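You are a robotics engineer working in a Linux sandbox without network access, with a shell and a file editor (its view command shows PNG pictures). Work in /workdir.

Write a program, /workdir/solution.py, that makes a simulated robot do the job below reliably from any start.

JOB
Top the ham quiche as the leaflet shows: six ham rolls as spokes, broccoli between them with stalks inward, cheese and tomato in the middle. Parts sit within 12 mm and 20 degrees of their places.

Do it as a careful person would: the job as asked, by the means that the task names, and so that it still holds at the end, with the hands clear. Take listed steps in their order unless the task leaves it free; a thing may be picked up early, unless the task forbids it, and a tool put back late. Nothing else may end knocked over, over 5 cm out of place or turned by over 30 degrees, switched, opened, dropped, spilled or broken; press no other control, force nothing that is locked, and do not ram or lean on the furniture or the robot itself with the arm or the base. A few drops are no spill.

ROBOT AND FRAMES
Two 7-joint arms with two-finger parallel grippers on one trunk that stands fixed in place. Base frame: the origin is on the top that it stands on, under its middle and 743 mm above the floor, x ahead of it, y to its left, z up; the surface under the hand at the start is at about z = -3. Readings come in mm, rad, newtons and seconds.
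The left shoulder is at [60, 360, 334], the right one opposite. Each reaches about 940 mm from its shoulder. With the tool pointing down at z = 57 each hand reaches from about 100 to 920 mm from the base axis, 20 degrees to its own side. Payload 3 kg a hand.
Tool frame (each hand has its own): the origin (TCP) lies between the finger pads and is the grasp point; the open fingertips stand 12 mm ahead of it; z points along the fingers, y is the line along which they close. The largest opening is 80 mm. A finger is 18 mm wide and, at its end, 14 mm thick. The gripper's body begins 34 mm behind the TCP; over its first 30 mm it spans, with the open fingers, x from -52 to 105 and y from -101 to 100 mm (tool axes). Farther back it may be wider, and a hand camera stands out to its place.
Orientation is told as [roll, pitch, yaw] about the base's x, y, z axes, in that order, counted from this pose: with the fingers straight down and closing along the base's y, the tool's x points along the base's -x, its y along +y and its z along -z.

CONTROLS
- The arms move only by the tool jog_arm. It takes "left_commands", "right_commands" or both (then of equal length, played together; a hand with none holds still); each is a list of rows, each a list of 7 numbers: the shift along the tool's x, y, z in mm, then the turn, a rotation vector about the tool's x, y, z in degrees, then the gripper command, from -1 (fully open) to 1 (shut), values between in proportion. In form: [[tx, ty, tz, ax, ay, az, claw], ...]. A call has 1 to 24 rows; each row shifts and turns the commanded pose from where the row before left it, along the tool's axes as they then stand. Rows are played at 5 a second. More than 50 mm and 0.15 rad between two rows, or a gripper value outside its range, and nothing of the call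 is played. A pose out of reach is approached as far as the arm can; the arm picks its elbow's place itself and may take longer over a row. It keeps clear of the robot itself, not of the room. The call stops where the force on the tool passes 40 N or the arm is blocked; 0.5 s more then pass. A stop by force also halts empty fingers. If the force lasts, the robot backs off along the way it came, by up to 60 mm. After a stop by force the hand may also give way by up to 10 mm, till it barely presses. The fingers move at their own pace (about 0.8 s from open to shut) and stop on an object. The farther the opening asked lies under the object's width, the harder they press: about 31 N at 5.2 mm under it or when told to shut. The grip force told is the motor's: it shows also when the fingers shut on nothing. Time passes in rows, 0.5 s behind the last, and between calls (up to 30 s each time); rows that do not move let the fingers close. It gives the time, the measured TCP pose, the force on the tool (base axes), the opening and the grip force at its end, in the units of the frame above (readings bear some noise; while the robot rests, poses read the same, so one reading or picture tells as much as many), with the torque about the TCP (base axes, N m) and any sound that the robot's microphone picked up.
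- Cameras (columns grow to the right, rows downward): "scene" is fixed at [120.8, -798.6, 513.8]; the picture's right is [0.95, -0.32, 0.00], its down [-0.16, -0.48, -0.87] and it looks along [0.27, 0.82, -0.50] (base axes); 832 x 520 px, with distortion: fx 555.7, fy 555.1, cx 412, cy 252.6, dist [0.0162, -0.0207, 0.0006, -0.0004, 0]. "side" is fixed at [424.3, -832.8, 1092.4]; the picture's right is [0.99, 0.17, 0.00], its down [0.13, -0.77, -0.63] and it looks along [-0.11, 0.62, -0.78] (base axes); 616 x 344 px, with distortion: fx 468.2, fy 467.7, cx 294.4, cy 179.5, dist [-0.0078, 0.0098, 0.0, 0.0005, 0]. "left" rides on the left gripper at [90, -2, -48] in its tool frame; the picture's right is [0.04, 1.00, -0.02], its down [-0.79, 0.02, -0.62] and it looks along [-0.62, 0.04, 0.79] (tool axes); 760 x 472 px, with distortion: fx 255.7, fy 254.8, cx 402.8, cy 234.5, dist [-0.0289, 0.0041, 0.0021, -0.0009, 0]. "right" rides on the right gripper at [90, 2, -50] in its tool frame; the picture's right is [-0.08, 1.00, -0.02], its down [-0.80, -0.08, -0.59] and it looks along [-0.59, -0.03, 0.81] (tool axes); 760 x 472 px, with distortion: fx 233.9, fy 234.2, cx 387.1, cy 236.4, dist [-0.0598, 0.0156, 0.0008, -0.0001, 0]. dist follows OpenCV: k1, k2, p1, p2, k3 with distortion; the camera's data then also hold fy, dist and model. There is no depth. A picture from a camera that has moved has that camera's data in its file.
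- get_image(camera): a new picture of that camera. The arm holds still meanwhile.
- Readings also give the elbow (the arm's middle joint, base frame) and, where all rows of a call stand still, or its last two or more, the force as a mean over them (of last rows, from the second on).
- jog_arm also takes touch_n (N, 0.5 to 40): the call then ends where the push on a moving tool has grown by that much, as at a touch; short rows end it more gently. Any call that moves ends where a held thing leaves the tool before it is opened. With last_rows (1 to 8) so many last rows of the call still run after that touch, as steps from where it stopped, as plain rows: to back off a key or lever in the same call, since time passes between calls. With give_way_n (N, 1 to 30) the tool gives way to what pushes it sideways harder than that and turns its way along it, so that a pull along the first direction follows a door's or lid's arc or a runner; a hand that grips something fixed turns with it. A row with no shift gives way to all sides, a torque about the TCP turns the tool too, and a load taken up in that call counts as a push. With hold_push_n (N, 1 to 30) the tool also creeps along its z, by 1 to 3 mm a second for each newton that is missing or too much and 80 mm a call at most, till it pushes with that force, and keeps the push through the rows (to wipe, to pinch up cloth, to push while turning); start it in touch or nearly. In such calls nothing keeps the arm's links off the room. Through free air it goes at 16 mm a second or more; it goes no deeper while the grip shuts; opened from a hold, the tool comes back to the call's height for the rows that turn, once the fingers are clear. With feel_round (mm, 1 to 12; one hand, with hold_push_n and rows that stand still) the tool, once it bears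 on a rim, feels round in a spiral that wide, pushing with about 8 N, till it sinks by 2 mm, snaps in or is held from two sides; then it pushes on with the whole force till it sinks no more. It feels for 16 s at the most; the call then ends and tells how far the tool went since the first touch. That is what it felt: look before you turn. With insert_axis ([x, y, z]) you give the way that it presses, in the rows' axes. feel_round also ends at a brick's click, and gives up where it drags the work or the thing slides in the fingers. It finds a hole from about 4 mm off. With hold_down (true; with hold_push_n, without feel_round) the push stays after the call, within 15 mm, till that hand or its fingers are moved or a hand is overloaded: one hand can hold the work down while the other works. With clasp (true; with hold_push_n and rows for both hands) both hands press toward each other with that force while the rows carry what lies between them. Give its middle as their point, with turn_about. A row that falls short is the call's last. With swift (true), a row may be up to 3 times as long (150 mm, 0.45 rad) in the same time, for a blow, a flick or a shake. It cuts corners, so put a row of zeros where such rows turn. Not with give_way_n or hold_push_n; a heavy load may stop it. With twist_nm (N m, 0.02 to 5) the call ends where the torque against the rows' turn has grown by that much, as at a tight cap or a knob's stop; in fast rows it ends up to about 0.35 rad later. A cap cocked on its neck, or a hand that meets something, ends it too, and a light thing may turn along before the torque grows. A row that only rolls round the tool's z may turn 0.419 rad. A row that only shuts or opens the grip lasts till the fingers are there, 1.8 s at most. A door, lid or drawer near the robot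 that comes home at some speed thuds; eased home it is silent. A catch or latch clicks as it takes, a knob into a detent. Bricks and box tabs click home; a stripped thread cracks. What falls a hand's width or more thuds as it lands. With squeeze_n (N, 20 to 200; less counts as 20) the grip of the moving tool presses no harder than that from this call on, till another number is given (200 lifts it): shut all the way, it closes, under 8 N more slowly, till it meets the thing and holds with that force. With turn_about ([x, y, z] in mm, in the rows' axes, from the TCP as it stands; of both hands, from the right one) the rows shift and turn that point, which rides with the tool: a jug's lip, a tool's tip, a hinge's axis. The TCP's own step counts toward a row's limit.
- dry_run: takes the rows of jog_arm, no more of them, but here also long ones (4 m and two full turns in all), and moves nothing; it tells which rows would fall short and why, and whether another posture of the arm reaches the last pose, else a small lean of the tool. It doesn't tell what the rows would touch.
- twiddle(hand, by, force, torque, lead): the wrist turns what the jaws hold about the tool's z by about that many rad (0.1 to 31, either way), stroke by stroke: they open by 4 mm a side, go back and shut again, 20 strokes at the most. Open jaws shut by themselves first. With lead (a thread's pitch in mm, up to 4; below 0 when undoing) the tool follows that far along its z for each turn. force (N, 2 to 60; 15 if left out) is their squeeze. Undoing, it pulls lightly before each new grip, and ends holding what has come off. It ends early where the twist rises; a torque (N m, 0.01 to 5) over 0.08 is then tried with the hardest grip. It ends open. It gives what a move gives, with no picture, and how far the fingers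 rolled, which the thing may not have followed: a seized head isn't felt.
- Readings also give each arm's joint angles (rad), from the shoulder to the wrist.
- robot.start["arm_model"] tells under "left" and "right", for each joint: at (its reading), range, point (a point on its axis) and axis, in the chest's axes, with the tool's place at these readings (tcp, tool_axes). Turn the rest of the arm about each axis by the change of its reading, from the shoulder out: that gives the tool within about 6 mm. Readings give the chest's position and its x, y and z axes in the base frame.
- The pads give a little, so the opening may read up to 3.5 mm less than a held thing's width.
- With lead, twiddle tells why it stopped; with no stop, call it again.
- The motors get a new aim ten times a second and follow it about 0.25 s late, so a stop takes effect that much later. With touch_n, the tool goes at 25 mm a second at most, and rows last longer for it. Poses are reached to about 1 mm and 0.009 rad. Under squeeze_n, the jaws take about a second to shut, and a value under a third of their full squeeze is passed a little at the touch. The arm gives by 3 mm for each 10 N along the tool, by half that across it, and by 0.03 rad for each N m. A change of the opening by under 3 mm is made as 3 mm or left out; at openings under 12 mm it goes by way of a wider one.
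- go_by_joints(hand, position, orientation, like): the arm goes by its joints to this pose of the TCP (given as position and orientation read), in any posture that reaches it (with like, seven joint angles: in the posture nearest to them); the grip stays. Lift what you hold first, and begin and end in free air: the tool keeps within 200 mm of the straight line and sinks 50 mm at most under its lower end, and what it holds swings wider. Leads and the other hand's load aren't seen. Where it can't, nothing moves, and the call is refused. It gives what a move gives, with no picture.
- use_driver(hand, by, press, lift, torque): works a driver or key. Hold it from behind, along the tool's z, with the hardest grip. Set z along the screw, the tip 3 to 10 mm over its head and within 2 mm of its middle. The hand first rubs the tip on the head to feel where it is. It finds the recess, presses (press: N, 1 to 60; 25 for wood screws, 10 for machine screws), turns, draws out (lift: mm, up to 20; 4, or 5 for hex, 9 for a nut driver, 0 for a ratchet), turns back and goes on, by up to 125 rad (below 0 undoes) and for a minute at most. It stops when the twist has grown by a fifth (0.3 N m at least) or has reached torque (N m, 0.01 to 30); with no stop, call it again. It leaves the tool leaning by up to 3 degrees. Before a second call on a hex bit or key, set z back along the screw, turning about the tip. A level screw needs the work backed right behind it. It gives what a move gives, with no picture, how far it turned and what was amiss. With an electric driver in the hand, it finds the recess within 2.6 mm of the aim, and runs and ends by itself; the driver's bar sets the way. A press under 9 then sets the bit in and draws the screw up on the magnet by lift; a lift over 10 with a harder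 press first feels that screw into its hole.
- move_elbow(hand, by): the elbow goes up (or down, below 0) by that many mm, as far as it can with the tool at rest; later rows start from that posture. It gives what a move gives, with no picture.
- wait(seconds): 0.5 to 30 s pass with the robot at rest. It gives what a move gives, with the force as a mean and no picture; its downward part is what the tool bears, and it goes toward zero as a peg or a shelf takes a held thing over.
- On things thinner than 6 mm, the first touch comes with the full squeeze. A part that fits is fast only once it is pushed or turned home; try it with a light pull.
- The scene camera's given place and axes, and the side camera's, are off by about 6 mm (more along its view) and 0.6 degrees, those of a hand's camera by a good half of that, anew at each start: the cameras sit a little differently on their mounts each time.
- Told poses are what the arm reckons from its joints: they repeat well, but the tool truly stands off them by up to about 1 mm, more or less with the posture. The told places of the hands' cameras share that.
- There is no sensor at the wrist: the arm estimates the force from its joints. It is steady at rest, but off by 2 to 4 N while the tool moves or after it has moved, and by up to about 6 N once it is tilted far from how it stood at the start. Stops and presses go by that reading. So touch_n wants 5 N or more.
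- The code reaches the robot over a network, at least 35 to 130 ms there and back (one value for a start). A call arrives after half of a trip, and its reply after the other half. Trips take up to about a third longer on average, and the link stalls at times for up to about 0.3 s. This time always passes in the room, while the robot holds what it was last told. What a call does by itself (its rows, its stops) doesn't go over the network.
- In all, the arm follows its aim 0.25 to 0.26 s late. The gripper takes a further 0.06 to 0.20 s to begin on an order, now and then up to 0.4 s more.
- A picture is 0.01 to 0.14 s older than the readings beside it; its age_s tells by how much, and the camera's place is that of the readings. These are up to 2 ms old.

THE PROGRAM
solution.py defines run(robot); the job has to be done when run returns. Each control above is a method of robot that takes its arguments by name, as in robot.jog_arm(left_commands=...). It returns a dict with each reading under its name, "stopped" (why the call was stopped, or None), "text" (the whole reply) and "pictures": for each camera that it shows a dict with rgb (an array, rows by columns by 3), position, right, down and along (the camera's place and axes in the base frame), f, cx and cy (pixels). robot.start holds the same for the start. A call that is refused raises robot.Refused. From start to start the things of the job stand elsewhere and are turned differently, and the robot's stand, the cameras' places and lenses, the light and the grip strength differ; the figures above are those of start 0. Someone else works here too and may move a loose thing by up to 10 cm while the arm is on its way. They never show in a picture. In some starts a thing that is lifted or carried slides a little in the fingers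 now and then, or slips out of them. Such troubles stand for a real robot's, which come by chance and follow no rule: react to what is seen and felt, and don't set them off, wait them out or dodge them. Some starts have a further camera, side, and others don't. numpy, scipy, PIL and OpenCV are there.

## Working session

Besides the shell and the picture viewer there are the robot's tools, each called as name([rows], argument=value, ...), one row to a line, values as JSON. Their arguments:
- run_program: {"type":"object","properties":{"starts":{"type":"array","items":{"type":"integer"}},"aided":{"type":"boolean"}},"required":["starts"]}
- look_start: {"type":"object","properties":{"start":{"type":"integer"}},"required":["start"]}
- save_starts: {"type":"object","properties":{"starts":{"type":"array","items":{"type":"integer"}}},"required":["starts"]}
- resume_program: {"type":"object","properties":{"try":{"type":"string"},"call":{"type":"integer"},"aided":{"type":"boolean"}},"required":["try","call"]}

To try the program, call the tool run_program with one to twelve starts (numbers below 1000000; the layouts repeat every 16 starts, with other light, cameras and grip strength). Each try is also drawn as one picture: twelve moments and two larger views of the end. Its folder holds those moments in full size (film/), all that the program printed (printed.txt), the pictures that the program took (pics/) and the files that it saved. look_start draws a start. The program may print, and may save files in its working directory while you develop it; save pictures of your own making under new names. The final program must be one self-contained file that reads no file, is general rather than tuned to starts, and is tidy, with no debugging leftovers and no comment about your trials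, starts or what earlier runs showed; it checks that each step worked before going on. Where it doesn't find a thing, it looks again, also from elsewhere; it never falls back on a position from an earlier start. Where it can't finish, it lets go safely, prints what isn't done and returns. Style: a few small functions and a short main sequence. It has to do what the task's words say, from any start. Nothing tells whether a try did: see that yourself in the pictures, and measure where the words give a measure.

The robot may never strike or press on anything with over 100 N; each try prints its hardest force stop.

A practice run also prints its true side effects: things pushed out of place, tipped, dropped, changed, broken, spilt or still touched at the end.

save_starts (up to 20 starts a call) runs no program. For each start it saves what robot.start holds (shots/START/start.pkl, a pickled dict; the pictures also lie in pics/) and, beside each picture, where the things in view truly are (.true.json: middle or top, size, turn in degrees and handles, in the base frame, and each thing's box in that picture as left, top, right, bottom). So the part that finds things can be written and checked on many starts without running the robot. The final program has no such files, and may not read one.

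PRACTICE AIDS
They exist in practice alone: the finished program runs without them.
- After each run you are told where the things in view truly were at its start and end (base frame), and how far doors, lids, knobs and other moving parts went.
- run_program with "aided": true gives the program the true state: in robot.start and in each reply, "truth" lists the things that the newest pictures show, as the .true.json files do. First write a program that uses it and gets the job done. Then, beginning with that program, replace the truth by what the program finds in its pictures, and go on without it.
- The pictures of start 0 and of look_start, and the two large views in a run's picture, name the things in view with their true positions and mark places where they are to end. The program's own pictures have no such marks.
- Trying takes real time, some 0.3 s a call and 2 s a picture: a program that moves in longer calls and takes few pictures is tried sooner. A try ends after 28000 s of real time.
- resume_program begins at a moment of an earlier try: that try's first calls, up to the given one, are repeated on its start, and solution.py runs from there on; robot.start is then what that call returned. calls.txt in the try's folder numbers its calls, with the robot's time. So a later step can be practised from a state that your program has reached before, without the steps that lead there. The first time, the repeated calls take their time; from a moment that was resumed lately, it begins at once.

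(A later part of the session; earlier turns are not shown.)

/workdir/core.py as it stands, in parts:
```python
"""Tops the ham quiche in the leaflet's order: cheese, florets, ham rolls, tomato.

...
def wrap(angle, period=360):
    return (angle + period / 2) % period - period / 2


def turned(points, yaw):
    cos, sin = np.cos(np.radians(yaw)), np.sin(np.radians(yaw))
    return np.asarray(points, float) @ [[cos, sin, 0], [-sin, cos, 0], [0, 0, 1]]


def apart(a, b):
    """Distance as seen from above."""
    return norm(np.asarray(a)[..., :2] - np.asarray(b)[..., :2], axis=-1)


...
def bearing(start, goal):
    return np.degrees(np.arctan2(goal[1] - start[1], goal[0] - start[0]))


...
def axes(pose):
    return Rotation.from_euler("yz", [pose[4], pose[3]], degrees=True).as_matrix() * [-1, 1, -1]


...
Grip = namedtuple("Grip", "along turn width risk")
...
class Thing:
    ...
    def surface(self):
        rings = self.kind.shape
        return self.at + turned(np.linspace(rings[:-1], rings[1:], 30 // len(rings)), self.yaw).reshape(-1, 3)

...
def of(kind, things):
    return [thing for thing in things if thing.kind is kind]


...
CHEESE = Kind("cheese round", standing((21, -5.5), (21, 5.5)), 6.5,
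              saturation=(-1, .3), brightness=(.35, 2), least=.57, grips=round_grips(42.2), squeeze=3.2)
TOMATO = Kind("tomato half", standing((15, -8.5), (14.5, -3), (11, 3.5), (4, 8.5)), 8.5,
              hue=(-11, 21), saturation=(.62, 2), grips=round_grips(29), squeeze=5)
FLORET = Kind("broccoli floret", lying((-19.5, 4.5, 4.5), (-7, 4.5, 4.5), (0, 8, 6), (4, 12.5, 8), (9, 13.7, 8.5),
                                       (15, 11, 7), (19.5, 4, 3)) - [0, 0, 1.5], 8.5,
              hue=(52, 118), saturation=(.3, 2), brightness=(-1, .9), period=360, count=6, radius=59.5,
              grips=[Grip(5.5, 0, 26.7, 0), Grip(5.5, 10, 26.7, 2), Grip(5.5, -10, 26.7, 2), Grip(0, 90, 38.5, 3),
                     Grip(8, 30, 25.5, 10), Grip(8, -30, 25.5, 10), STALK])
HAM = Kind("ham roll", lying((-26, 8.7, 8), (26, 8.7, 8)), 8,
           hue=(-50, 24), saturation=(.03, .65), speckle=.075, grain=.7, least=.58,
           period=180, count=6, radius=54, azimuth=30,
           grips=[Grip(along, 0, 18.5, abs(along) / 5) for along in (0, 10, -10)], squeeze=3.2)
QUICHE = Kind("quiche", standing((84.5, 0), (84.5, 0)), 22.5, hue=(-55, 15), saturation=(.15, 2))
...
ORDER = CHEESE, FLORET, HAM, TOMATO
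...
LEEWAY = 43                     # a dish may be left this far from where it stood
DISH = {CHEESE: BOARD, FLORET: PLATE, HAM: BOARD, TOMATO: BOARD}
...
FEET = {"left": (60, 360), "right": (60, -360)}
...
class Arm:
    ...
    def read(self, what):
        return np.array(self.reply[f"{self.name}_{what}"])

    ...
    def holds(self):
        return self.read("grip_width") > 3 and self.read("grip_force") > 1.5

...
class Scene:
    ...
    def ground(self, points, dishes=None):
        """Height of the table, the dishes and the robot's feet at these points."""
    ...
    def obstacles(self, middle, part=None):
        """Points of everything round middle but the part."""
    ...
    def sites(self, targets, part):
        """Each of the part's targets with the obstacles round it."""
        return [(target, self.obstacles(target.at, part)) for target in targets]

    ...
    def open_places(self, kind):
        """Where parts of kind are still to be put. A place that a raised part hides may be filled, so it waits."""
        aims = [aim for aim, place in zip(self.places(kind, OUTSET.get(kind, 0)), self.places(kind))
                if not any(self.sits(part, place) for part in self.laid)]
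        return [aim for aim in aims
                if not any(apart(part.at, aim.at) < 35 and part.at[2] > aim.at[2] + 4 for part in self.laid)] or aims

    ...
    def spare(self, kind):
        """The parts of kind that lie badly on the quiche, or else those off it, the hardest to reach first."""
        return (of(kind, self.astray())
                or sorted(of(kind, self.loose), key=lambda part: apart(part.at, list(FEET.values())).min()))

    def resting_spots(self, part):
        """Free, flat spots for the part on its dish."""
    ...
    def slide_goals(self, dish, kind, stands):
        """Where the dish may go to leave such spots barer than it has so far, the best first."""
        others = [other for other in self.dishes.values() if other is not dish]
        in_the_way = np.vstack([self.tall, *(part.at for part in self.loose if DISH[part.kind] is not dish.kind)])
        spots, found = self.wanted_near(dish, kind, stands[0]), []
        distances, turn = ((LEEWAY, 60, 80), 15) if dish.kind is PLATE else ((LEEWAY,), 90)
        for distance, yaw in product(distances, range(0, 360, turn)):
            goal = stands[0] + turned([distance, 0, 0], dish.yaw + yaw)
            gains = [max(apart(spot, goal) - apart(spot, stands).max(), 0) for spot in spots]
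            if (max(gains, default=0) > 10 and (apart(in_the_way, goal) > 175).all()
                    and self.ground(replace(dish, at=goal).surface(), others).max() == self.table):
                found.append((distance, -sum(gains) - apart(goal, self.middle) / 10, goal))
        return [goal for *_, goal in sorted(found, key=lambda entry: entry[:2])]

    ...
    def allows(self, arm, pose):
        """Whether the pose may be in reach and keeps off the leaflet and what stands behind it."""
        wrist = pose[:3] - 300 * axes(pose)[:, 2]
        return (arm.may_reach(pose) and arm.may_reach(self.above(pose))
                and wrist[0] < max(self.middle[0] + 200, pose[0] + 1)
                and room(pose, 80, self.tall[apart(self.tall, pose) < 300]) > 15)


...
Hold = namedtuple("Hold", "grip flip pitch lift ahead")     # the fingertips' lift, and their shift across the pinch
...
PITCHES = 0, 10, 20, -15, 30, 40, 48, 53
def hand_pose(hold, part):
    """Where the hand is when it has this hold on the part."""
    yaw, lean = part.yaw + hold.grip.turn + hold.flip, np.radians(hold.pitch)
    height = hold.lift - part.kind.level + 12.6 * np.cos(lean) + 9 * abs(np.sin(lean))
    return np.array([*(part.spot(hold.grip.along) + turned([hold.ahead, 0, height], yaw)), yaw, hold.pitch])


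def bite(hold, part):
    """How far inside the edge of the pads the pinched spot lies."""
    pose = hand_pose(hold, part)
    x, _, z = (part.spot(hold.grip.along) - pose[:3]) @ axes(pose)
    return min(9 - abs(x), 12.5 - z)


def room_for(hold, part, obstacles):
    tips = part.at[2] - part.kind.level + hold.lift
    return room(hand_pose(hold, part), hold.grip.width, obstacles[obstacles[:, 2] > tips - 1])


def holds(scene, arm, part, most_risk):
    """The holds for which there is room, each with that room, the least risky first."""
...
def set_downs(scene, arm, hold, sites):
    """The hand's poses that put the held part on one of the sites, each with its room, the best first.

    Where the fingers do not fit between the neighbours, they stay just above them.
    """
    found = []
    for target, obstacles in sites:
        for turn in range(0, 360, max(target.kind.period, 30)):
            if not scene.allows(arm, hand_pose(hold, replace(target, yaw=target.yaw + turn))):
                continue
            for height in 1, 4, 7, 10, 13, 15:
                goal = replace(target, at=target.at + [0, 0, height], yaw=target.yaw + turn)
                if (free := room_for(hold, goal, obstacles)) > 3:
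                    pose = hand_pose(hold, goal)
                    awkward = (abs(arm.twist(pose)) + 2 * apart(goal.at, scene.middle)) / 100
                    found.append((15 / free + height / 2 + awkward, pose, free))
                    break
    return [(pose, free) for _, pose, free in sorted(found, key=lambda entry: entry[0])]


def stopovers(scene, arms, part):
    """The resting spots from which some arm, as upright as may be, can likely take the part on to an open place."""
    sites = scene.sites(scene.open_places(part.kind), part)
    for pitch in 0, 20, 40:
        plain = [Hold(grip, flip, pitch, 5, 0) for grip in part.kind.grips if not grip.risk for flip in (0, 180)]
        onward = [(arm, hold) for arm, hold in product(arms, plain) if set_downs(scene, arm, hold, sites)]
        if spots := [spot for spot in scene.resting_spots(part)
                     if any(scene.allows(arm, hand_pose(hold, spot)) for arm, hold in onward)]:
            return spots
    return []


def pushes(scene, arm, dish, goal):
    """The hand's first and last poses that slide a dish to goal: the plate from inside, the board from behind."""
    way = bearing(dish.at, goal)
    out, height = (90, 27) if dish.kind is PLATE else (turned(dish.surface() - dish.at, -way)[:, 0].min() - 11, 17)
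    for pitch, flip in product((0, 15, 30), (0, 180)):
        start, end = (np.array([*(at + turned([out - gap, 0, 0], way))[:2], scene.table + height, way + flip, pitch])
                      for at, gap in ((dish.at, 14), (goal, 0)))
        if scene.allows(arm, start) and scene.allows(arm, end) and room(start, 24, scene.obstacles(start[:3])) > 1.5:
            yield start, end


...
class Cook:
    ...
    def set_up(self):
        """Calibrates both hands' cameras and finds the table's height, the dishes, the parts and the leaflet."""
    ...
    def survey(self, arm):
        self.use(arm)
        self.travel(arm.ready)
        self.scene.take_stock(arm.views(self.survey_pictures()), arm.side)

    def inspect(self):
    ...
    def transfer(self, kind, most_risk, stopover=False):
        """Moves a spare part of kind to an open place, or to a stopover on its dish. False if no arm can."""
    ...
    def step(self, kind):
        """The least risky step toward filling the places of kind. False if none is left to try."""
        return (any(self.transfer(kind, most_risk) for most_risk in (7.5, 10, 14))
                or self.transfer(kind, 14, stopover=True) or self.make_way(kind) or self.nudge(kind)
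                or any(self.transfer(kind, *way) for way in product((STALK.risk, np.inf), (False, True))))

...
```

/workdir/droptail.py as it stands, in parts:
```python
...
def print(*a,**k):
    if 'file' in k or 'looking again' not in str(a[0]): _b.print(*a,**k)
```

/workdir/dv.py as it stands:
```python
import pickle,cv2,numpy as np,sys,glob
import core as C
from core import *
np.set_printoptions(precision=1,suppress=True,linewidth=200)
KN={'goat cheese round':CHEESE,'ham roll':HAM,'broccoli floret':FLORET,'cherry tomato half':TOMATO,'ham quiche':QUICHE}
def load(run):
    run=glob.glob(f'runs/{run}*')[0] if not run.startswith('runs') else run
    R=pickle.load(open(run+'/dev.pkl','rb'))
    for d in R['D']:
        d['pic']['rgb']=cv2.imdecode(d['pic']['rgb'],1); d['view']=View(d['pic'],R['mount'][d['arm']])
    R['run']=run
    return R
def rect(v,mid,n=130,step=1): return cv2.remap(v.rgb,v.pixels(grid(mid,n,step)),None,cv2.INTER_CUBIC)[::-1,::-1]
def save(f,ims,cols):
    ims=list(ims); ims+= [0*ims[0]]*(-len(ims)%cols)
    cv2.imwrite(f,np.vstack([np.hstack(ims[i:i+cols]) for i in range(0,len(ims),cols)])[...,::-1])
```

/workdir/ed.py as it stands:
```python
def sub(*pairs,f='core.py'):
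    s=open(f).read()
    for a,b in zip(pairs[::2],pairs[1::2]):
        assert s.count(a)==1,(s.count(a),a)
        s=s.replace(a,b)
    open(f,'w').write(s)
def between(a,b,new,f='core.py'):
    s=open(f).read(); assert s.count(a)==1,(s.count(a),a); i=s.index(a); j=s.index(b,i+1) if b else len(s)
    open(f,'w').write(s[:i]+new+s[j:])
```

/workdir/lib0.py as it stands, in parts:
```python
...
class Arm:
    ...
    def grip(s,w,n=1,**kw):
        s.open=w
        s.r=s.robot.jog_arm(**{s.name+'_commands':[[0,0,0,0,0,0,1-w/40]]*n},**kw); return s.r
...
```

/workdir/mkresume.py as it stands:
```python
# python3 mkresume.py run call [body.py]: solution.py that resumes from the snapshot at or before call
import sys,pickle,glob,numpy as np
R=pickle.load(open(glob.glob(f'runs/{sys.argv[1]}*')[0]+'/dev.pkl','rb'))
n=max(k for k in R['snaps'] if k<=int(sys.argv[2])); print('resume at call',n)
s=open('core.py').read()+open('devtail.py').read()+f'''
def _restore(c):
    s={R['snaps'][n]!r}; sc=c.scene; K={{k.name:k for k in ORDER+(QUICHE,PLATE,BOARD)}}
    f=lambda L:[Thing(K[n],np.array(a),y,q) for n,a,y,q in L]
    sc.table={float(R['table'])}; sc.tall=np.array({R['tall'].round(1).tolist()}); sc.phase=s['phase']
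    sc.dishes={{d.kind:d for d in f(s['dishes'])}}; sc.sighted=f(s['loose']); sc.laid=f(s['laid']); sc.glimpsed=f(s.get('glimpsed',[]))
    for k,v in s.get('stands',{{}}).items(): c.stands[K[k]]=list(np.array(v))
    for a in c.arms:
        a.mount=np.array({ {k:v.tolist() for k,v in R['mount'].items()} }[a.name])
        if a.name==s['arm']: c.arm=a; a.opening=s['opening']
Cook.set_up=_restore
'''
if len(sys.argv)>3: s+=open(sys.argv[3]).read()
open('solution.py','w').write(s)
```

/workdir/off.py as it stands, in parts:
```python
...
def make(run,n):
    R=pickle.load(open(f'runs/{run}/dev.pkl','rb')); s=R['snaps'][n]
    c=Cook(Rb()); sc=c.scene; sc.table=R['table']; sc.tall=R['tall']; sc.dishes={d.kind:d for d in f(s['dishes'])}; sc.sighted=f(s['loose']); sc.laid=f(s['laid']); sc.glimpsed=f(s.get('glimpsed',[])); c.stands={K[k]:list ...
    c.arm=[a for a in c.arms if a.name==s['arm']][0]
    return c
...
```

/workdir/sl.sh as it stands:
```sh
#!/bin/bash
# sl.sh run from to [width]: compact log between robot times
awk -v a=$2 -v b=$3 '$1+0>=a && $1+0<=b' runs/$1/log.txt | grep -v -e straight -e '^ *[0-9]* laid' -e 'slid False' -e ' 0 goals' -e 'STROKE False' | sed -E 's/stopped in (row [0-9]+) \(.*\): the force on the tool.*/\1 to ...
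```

```bash
cd /workdir && python3 - <<'E'
from off import *
np.set_printoptions(precision=1,suppress=True,linewidth=200)
c=make('059_start267',570); sc=c.scene; p=sc.spare(FLORET)[0]; a=c.arms[0]; ob=sc.obstacles(p.at,p)
print(len(stopovers(sc,c.arms,p)),len(sc.resting_spots(p)))
S=sc.sites(sc.open_places(FLORET),p)
for b in c.arms:
  for flip in 0,180:
    for pitch in 0,20,40:
      h=Hold(FLORET.grips[0],flip,pitch,5,0); pose=hand_pose(h,S[0][0]); print(b.name,flip,pitch,sc.allows(b,pose),len(set_downs(sc,b,h,S)),end=' | ')
print()
T=sc.sites(stopovers(sc,c.arms,p),p)
for h,_ in holds(sc,a,p,99): print(len(set_downs(sc,a,h,T)))
for g in FLORET.grips:
  for flip in 0,180:
    r=[(round(float(room_for(h,p,ob)),1),h.pitch,float(h.lift),h.ahead,[bool(sc.allows(b,hand_pose(h,p))) for b in c.arms]) for h in map(Hold._make,product([g],[flip],PITCHES,(5,2.5),(0,3,-3,6,-6))) if bite(h,p)>1.3]
    print(g[:2],flip,sorted(r)[-2:])
E
grep -h 'b\[37[5-8].[0-9],38[2-5]' runs/041_start219/log.txt runs/048_start235/log.txt | grep -e MOVE -e STROKE | cut -c1-170; awk '$1>835' runs/059_start267/log.txt | grep -v -e loose -e straight | cut -c1-200
```

```text
4 153
left 0 0 False 0 | left 0 20 False 0 | left 0 40 False 0 | left 180 0 False 0 | left 180 20 True 1 | left 180 40 True 1 | right 0 0 True 1 | right 0 20 True 1 | right 0 40 True 1 | right 180 0 False 0 | right 180 20 False 0 | right 180 40 False 0 | 
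0
0
(5.5, 0) 0 [(-2.3, 53, 5.0, 3, [True, False]), (-1.8, 40, 5.0, 3, [True, False])]
(5.5, 0) 180 [(-2.3, 40, 5.0, 3, [False, False]), (-2.0, 40, 5.0, 0, [False, False])]
(5.5, 10) 0 [(-1.5, 30, 2.5, 6, [True, False]), (-1.5, 40, 5.0, 3, [True, False])]
(5.5, 10) 180 [(-1.7, 40, 5.0, 3, [False, False]), (-1.5, 40, 5.0, 0, [False, False])]
(5.5, -10) 0 [(-2.6, 30, 5.0, 0, [True, False]), (-2.6, 40, 5.0, 3, [True, False])]
(5.5, -10) 180 [(-2.6, 30, 5.0, 0, [False, True]), (-2.6, 40, 5.0, 0, [False, False])]
(0, 90) 0 [(2.3, 48, 2.5, 6, [False, False]), (2.4, 48, 5.0, 3, [False, False])]
(0, 90) 180 [(1.6, 30, 2.5, -3, [True, False]), (2.0, 20, 5.0, -3, [True, False])]
(8, 30) 0 [(0.8, 30, 2.5, 6, [False, False]), (1.0, 40, 5.0, 3, [False, False])]
(8, 30) 180 [(0.5, 20, 5.0, -3, [True, False]), (0.5, 30, 5.0, 0, [True, False])]
(8, -30) 0 [(-1.7, 40, 5.0, 0, [False, False]), (-1.7, 40, 5.0, 3, [False, False])]
(8, -30) 180 [(-1.6, 20, 5.0, 0, [False, True]), (-1.3, 40, 5.0, 3, [False, True])]
(-12, 0) 0 [(-0.4, -15, 5.0, 3, [False, True]), (-0.4, 40, 5.0, 3, [True, False])]
(-12, 0) 180 [(-0.6, 40, 5.0, 0, [False, False]), (-0.4, 30, 5.0, 0, [False, False])]
  370 MOVE call 223 left b[377.4,382.9,9.9]54(0.71) (0, 90) (180.0, 0.0, 5.0, -6.0) room 2.4 -> [357.0, 421.0, 20.0, 270.0, 0.0] room 19.5
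  590 MOVE call 346 left b[377.7,383.0,9.6]55(0.62) (0, 90) (180.0, 0.0, 5.0, -6.0) room 2.0 -> [353.0, 448.0, 20.0, 330.0, 0.0] room 26.4
  916 laid [330.5, 143.3] c0:-0.3,-0.2,0(0.92) b300:5.0,-2.5,7(0.72) b240:3.4,-0.2,2(0.68) b60:1.5,0.2,1(0.67) b180:3.6,0.1,-2(0.64) b0:0.9,0.9,2(0.60)
  916 SLIDE call 570 p[326.2,446.5,21.3]0(0.69) 0 goals []
  916 slid False
  934 END real 1556s cpu 270s
```

```bash
cd /workdir; python3 - <<'E'
import json,glob
from dv import *
for f in glob.glob('shots/4/pics/*.true.json'):
    j=json.load(open(f)); j=j if isinstance(j,list) else sum([v for v in j.values() if isinstance(v,list)],[])
    for t in j:
        if 'quiche leaflet' in str(t): print(t); break
R=load('059_start260'); t=R['tall']
V=[d['view'] for d in R['D'] if d['arm']=='left' and d['clock']<130]
v=min(V,key=lambda v:apart(v.eye,[480,230])); print(v.eye)
mid=np.array([420,220,R['table']]); im=rect(v,mid,300,.8).copy()
for p in t[t[:,2]<90]:
    u=(mid-p)[:2]/.8+300; cv2.circle(im,(int(u[1]),int(u[0])),1,(255,0,0),-1)
save('a.png',[im],1)
E
```

```text
{'name': 'quiche leaflet', 'centre': [599.0, 88.0, 127.0], 'size': [420.0, 193.0, 265.0], 'yaw': -87.0, 'tilt': 0, 'foot_top_z': [-5.0, 260.0], 'box': [207, 83, 269, 214]}
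{'name': 'quiche leaflet', 'centre': [599.0, 88.0, 127.0], 'size': [420.0, 193.0, 265.0], 'yaw': -87.0, 'tilt': 0, 'foot_top_z': [-5.0, 260.0], 'box': [374, 85, 557, 288]}
{'name': 'quiche leaflet', 'centre': [599.0, 88.0, 127.0], 'size': [420.0, 193.0, 265.0], 'yaw': -87.0, 'tilt': 0, 'foot_top_z': [-5.0, 260.0], 'box': [476, 164, 790, 404]}
{'name': 'quiche leaflet', 'centre': [599.0, 88.0, 127.0], 'size': [420.0, 193.0, 265.0], 'yaw': -87.0, 'tilt': 0, 'foot_top_z': [-5.0, 260.0], 'box': [-9, -17, 620, 301]}
[294.4 223.5 379.9]
```

View /workdir/a.png

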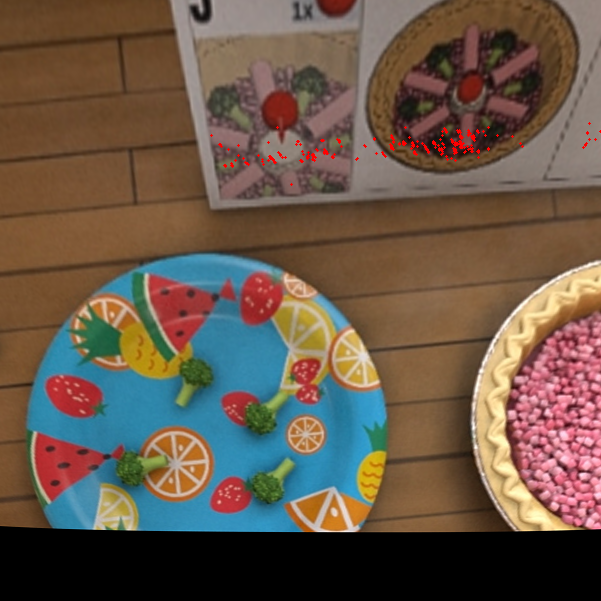

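```bash
cd /workdir && python3 - <<'E'
from ed import *
between('''def stopovers(scene, arms, part):''','''def pushes(''','''def stopovers(scene, arms, part):
    """The resting spots. The more upright an arm can take the part on from one to an open place, the more it scores."""
    sites, spots = scene.sites(scene.open_places(part.kind), part), scene.resting_spots(part)
    for score, pitch in enumerate((40, 20, 0), 1):
        plain = [Hold(grip, flip, pitch, 5, 0) for grip in part.kind.grips if not grip.risk for flip in (0, 180)]
        onward = [(arm, hold) for arm, hold in product(arms, plain) if set_downs(scene, arm, hold, sites)]
        for spot in spots:
            if any(scene.allows(arm, hand_pose(hold, spot)) for arm, hold in onward):
                spot.score = score
    return spots


''')
sub('''found.append((15 / free + height / 2 + awkward, pose, free))''','''found.append((15 / free + height / 2 + awkward - 5 * target.score, pose, free))''',
'''        in_the_way = np.vstack([self.tall, *(part.at for part in self.loose if DISH[part.kind] is not dish.kind)])
''','''        beside = [part.surface() for part in self.loose if DISH[part.kind] is not dish.kind]
        in_the_way = np.vstack([self.tall, *beside])
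''',
'''(apart(in_the_way, goal) > 175).all()''','''np.sum(apart(in_the_way, goal) < 165) < 3''',
'''((LEEWAY, 60, 80), 15)''','''((LEEWAY, 60, 70, 80), 10)''')
E
awk 'length>120' core.py; python3 off.py 059_start267:570 059_start260:328:467 052_start245:122
cat > mc.py <<'E'
# random placement of the next part of a kind; how often does step() find nothing?
import sys,glob,io,contextlib
from off import *
import off
kind=dict(b=FLORET,h=HAM,c=CHEESE,t=TOMATO)[sys.argv[1]]; rng=np.random.default_rng(int(sys.argv[2])); N=int(sys.argv[3])
S=[]
for f in sorted(glob.glob('runs/05[29]_*/dev.pkl')):
    R=pickle.load(open(f,'rb')); R['D']=None
    ns=[n for n,s in R['snaps'].items() if sum(x[0]==kind.name for x in s['laid'])==kind.count-1 and len(s['laid'])==sum(k.count for k in ORDER[:ORDER.index(kind)+1])-1]
    if ns: S.append((f[5:17],ns[0],R))
for i in range(N):
    run,n,R=S[rng.integers(len(S))]; off.pickle=type('P',(),{'load':staticmethod(lambda f:R)}); c=make(run,n); sc=c.scene
    if not of(kind,sc.loose): continue
    p=of(kind,sc.loose)[0]; d=sc.dishes[DISH[kind]]; at0=p.at.copy()
    for _ in range(2000):
        p.at=(d.at if i%2 else at0)+turned([rng.uniform(40,100),0,0],rng.uniform(0,360)); p.yaw=rng.uniform(0,kind.period); g=sc.ground(p.surface()); p.at[2]=g.max()+kind.level
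        if np.ptp(g)==0 and g.max()<sc.table+11 and all(cKDTree(o.surface()[:,:2]).query(p.surface()[:,:2])[0].min()>4 for o in sc.loose if o is not p) and apart(sc.tall,p.at).min()>70: break
    o=io.StringIO()
    with contextlib.redirect_stdout(o): ok=c.step(kind)
    t=o.getvalue(); what='NONE' if not ok else 'STALK' if '(-12, 0)' in t else 'slide' if 'SLIDE' in t else 'move'
    print(what,run,n,p.at.round().astype(int).tolist(),round(p.yaw),'r %.0f rel %.0f'%(apart(p.at,d.at),wrap(p.yaw-bearing(d.at,p.at))),'foot %.0f quiche %.0f'%(apart(p.at,list(FEET.values())).min(),apart(p.at,sc.middle)),flush=True)
E
(OMP_NUM_THREADS=1 timeout 500 python3 mc.py b 1 300 > mc_b.txt 2>&1 &  (for k in h c t; do OMP_NUM_THREADS=1 timeout 170 python3 mc.py $k 1 150 > mc_$k.txt 2>&1; done); wait); for k in b h c t; do echo $k $(cut -d' ' -f1 mc_$k.txt | sort | uniq -c); grep -e NONE -e STALK mc_$k.txt | head -14; done
```

```text
059_start267 570  MOVE left b [376. 384.  10.] 57 (0, 90) (180, 20, np.float64(5.0), -3) room 2.0 bite 2.3 [324 415  22 390  20] True dry 2 4s
059_start260 328  SLIDE left [383. 264.  22. -20.   0.] to [437. 245.] True dry 1 0s
059_start260 467  MOVE right b [190. 360.   3.] 300 (5.5, 10) (180, -15, np.float64(2.5), -3) room 3.6 bite 3.5 [250 -20  42 370 -15] True dry 2 1s
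052_start245 122  MOVE right c [  10. -244.   10.] 0 (0, 165) (0, 48, np.float64(0.0), 3) room 7.6 bite 4.5 [273 150  38 465  48] True dry 2 2s
b 1 NONE 156 move 10 slide
NONE 052_start253 317 [119, 439, 8] 255 r 254 rel 111 foot 98 quiche 473
h 6 NONE 139 move 5 slide
NONE 052_start248 763 [500, -342, 7] 112 r 114 rel 89 foot 440 quiche 287
NONE 052_start242 568 [457, -358, 7] 85 r 118 rel 71 foot 397 quiche 267
NONE 052_start249 545 [300, -48, 7] 141 r 152 rel 70 foot 394 quiche 136
NONE 059_start265 534 [213, -266, 17] 130 r 83 rel -114 foot 180 quiche 370
NONE 052_start245 1060 [172, -216, 13] 136 r 63 rel -120 foot 182 quiche 377
NONE 052_start249 545 [340, -65, 7] 173 r 155 rel 118 foot 406 quiche 141
c 1 NONE 149 move
NONE 052_start245 122 [-34, -330, 2] 0 r 259 rel 134 foot 99 quiche 567
t 5 NONE 143 move 2 slide
NONE 052_start246 551 [146, -422, 1] 0 r 187 rel 124 foot 106 quiche 488
NONE 052_start242 591 [160, -341, 8] 1 r 188 rel -165 foot 102 quiche 289
NONE 059_start282 628 [141, -404, 5] 0 r 217 rel 180 foot 92 quiche 353
NONE 059_start259 449 [150, -320, -2] 0 r 272 rel -157 foot 98 quiche 295
NONE 052_start263 653 [143, -394, 3] 1 r 176 rel -174 foot 89 quiche 272
```

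```bash
cd /workdir; grep -h -o '"name": "ham roll"[^}]*' shots/4/pics/000_side.true.json | head -1 | cut -c1-200; python3 - <<'E'
import json
j=json.load(open('shots/4/pics/000_side.true.json')); j=j if isinstance(j,list) else sum([v for v in j.values() if isinstance(v,list)],[])
print([t['size'] for t in j if t['name']=='ham roll'])
from ed import *
sub('''           grips=[Grip(along, 0, 18.5, abs(along) / 5) for along in (0, 10, -10)], squeeze=3.2)''',
'''           grips=[Grip(0, 0, 18.5, 0), Grip(10, 0, 18.5, 2), Grip(-10, 0, 18.5, 2), Grip(0, 90, 52, 14)], squeeze=3.2)''')
E
awk 'length>120' core.py; cat > body_e.py <<'E'
def top_quiche(cook):
    cook.set_up(); HAM.grips=HAM.grips[3:]
    for i in range(3):
        try: print(cook.transfer(HAM,30,i>0))
        except Trouble as e: print(e)
        cook.scene.sighted=[p for p in cook.scene.sighted]
        while cook.stale: cook.survey(cook.stale.pop())
        cook.inspect()
E
grep -m1 'MOVE.* h\[' runs/059_start259/log.txt | cut -c1-40; python3 mkresume.py 059_start259 $(grep -m1 'MOVE.* h\[' runs/059_start259/log.txt | awk '{print $4}') body_e.py; OMP_NUM_THREADS=1 timeout 170 python3 mc.py h 1 150 > mc_h.txt;  cut -d' ' -f1 mc_h.txt | sort | uniq -c; grep NONE mc_h.txt
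```

```text
"name": "ham roll", "centre": [291.0, -187.0, 13.0], "size": [52.0, 19.0, 16.0], "yaw": 157.0, "tilt": 0, "foot_top_z": [5.0, 20.0], "box": [319, 121, 332, 128]
[[52.0, 19.0, 16.0], [52.0, 19.0, 16.0], [52.0, 19.0, 16.0], [52.0, 19.0, 16.0], [52.0, 19.0, 16.0], [52.0, 19.0, 16.0]]
  487 MOVE call 320 left h[319.8,-361.9,
resume at call 318
      1 NONE
    144 move
      5 slide
NONE 052_start249 545 [300, -48, 7] 141 r 152 rel 70 foot 394 quiche 136
```

resume_program(try="059_start259", call=318)

```text
start 259: the program ran to its end; ended at 665 s after 122 calls; force stops 0; side effects: none; picture: runs/060_start259/film.png
truly, at the start (base frame, mm): ham quiche middle [361.0, -116.0, 14.0], turned -79.0 degrees; broccoli floret middle [190.0, 167.0, 3.0], turned -73.0 degrees; broccoli floret middle [233.0, 123.0, 3.0], turned 95.0 degrees; broccoli floret middle [247.0, 73.0, 3.0], turned 3.0 degrees; broccoli floret middle [249.0, 195.0, 3.0], turned -176.0 degrees; broccoli floret middle [278.0, 159.0, 3.0], turned -42.0 degrees; broccoli floret middle [329.0, 114.0, 3.0], turned -15.0 degrees; ham roll middle [319.0, -362.0, 8.0], turned -159.0 degrees; ham roll middle [343.0, -398.0, 8.0], turned 34.0 degrees; ham roll middle [341.0, -454.0, 8.0], turned 24.0 degrees; ham roll middle [429.0, -308.0, 8.0], turned -13.0 degrees; ham roll middle [438.0, -367.0, 8.0], turned 21.0 degrees; ham roll middle [451.0, -427.0, 8.0], turned -71.0 degrees; goat cheese round middle [498.0, -428.0, 7.0], turned -56.0 degrees; cherry tomato half middle [232.0, -375.0, -2.0], turned -164.0 degrees; quiche leaflet middle [604.0, -74.0, 123.0], turned -76.0 degrees
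truly, at the end (base frame, mm): ham quiche middle [361.0, -116.0, 14.0], turned -79.0 degrees; broccoli floret middle [300.0, -114.0, 25.0], turned -177.0 degrees; broccoli floret middle [393.0, -60.0, 25.0], turned 58.0 degrees; broccoli floret middle [330.0, -61.0, 25.0], turned 120.0 degrees; broccoli floret middle [425.0, -117.0, 25.0], turned 4.0 degrees; broccoli floret middle [330.0, -169.0, 25.0], turned -120.0 degrees; broccoli floret middle [394.0, -171.0, 25.0], turned -59.0 degrees; ham roll middle [401.0, -456.0, 8.0], turned -90.0 degrees; ham roll middle [341.0, -366.0, 8.0], turned 120.0 degrees; ham roll middle [341.0, -454.0, 8.0], turned 24.0 degrees; ham roll middle [429.0, -308.0, 8.0], turned -13.0 degrees; ham roll middle [438.0, -367.0, 8.0], turned 21.0 degrees; ham roll middle [451.0, -427.0, 8.0], turned -71.0 degrees; goat cheese round middle [361.0, -116.0, 23.0], turned 4.0 degrees; cherry tomato half middle [232.0, -375.0, -2.0], turned -164.0 degrees; quiche leaflet middle [604.0, -74.0, 123.0], turned -76.0 degrees
False
True
stopped in row 3 (right hand): the held thing left the tool
The quiche is topped.
```

```bash
cd /workdir && ./sl.sh 060_start259 0 2000 200 | head -30
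```

```text
  502 plan right h[319.8,-361.9,7.8]22(0.84) 36 targets risk 30 True 3 dry 0s 
  502 7 right h[319.8,-361.9,7.8]22(0.84) (0,90) (180,30,5,0) room 16.8 -> [401,-456,21,360,30] room 17.4
  511   low [319.8,-361.9,20.2,291.5,30] F [-0.9,-1,-3.4] w 65 0
  513   grip 48.8 50.1 7.1
  524   low [400.8,-455.8,21.2,360,30] F [-2,0.3,1.5] w 50.1 7.1
  556 loose -1 q[361.4,-115.2,12.3]0(1.00) B[401.3,-425.8,-5.2]108(0.81) h[342,-454.8,7.8]24(0.88) h[343.6,-398.8,7.8]34(0.86) h[430.2,-309.3,7.8]168(0.85) h[439.6,-367.8,7.8]20(0.84) h[450.5,-428,7.8
  589 plan right h[343.6,-398.8,7.8]34(0.86) 33 targets risk 30 True 2 dry 0s 
  589 66 right h[343.6,-398.8,7.8]34(0.86) (0,90) (180,10,5,-3) room 17 -> [339,-367,20,390,10] room 22
  598   low [342,-396.3,18.7,303.5,10] F [-1.1,0.3,-1.5] w 65.9 0.1
  599   grip 48.8 49.4 16.5
  600 TROUBLE in jog stopped in row 3 (right hand): the held thing left the tool 
  610   low [338.7,-367.3,19.7,390,10] F [0.1,-0.5,-1.2] w 46.2 31.1
  641 loose -1 q[361.7,-115.4,12.3]0(1.00) B[401.1,-425.6,-5.2]108(0.80) h[341.9,-454.7,7.8]24(0.88) h[430,-309.3,7.8]168(0.85) h[341.9,-365.8,7.8]120(0.84) h[439.6,-367.7,7.8]20(0.84) h[400.7,-456.5,
  665 END real 209s cpu 52s
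```

```bash
cd /workdir && sed -i 's/Grip(0, 90, 52, 14)/Grip(0, 90, 51, 14)/' core.py; python3 - <<'E'
import pickle,glob,re,numpy as np
from core import *
L=pickle.load(open('layouts.pkl','rb')); print(type(L),len(L),str(L[4])[:500])
ok=[];bad=[]
for f in glob.glob('runs/04[0-8]_*/log.txt')+glob.glob('runs/05*/log.txt'):
    arm=None
    for l in open(f):
        if 'MOVE' in l: arm=l.split()[4]
        if 'SLIDE' in l: arm=None
        if ' low ' in l and arm: ok.append((arm,eval(l.split(' low ')[1].split(' err')[0])))
    try: D=open(f.replace('log','dry')).read().split('\n')
    except OSError: continue
    for l in D:
        m=re.match(r'\d+ (\d+) (\(.*?\]\)) .*?short: row ([\d, ]+) \(row (\d+): (.*?);',l)
        if not m: continue
        n=int(m[1]); a,_,p=eval(m[2]); first=int(m[4])
        if (n==9 and first>=8) or (n==12 and first>=8) or (n==18 and first>=17): bad.append((a,p,m[5][:32]))
pickle.dump((ok,bad),open('reach.pkl','wb'))
import collections; print(len(ok),collections.Counter(b[2] for b in bad).most_common(9))
E
python3 -c "import sklearn" 
```

```text
<class 'dict'> 20 [{'name': 'ham quiche', 'centre': [321.0, -19.0, 18.0], 'size': [234.0, 234.0, 47.0], 'yaw': -103.0, 'tilt': 0, 'foot_top_z': [-5.0, 42.0]}, {'name': 'broccoli floret', 'centre': [287.0, 344.0, 7.0], 'size': [39.0, 28.0, 17.0], 'yaw': 105.0, 'tilt': 0, 'foot_top_z': [-1.0, 16.0]}, {'name': 'broccoli floret', 'centre': [190.0, 360.0, 3.0], 'size': [39.0, 28.0, 17.0], 'yaw': -58.0, 'tilt': 0, 'foot_top_z': [-5.0, 12.0]}, {'name': 'broccoli floret', 'centre': [277.0, 241.0, 7.0], 'size': [39.0, 28.
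1829 [("the arm would meet the robot's b", 1104), ('the arm would meet the other arm', 373), ('joint 4 at its end (1 is at the ', 125), ('joint 4, 7 at its end (1 is at t', 33), ('joint 2, 4 at its end (1 is at t', 6), ('joint 7 at its end (1 is at the ', 2)]Traceback (most recent call last):
  File "<string>", line 1, in <module>
    import sklearn
ModuleNotFoundError: No module named 'sklearn'
```

```bash
cd /workdir && cat > rm.py <<'E'
import pickle,numpy as np
from core import *
PTS=np.array([[x,y,z] for x in(-30,30) for y in(-104,-50,0,50,104) for z in(-45,-100)]+[[108,y,z] for y in(-22,22) for z in(-34,-80)])
def feat(arm,p):
    p=np.array(p,float); P=p[:3]+PTS@axes(p).T; own=FEET[arm]; oth=(60,-own[1])
    x,y,z=(p[:3]-[*own,334])@axes(p); tw=wrap(p[3]-bearing(own,p)+45*np.sign(own[1]))
    w=p[:3]-207*axes(p)[:,2]
    return np.array([apart(P,own).min(),apart(P,oth).min(),np.hypot(np.hypot(x,y)-88,z-207),abs(tw)+abs(p[4]),apart(w,own),apart(w,oth),apart(p,oth),p[4]])
if __name__=='__main__':
    ok,bad=pickle.load(open('reach.pkl','rb'))
    X=np.array([feat(*o) for o in ok]+[feat(*b[:2]) for b in bad]); Y=np.r_[np.ones(len(ok)),np.zeros(len(bad))]
    def tree(X,Y,d,ind=''):
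        g=lambda y:len(y)*y.mean()*(1-y.mean()) if len(y) else 0
        if d==0 or g(Y)<6: print(ind,'->',len(Y),'ok %.2f'%Y.mean()); return
        s,j,t=min((g(Y[X[:,j]<t])+g(Y[X[:,j]>=t]),j,t) for j in range(X.shape[1]) for t in np.unique(X[:,j].round()))
        print(ind,'f%d<%d'%(j,t)); m=X[:,j]<t; tree(X[m],Y[m],d-1,ind+'  '); tree(X[~m],Y[~m],d-1,ind+'  ')
    tree(X,Y,5)
E
python3 rm.py
```

```text
 f6<206
   f1<120
     f6<152
       -> 710 ok 0.00
       f1<93
         -> 174 ok 0.00
         f0<527
           -> 125 ok 0.07
           -> 47 ok 0.43
     f5<185
       f3<44
         -> 25 ok 0.28
         -> 35 ok 0.00
       -> 17 ok 1.00
   f0<214
     f1<509
       f7<10
         f5<437
           -> 30 ok 0.00
           -> 74 ok 0.97
         f6<468
           -> 237 ok 0.00
           -> 300 ok 0.25
       f0<94
         f0<84
           -> 10 ok 0.80
           -> 31 ok 0.03
         -> 289 ok 1.00
     f7<0
       f3<120
         -> 39 ok 1.00
         -> 23 ok 0.13
       f5<185
         -> 7 ok 0.43
         f0<223
           -> 75 ok 0.84
           -> 1224 ok 1.00
```

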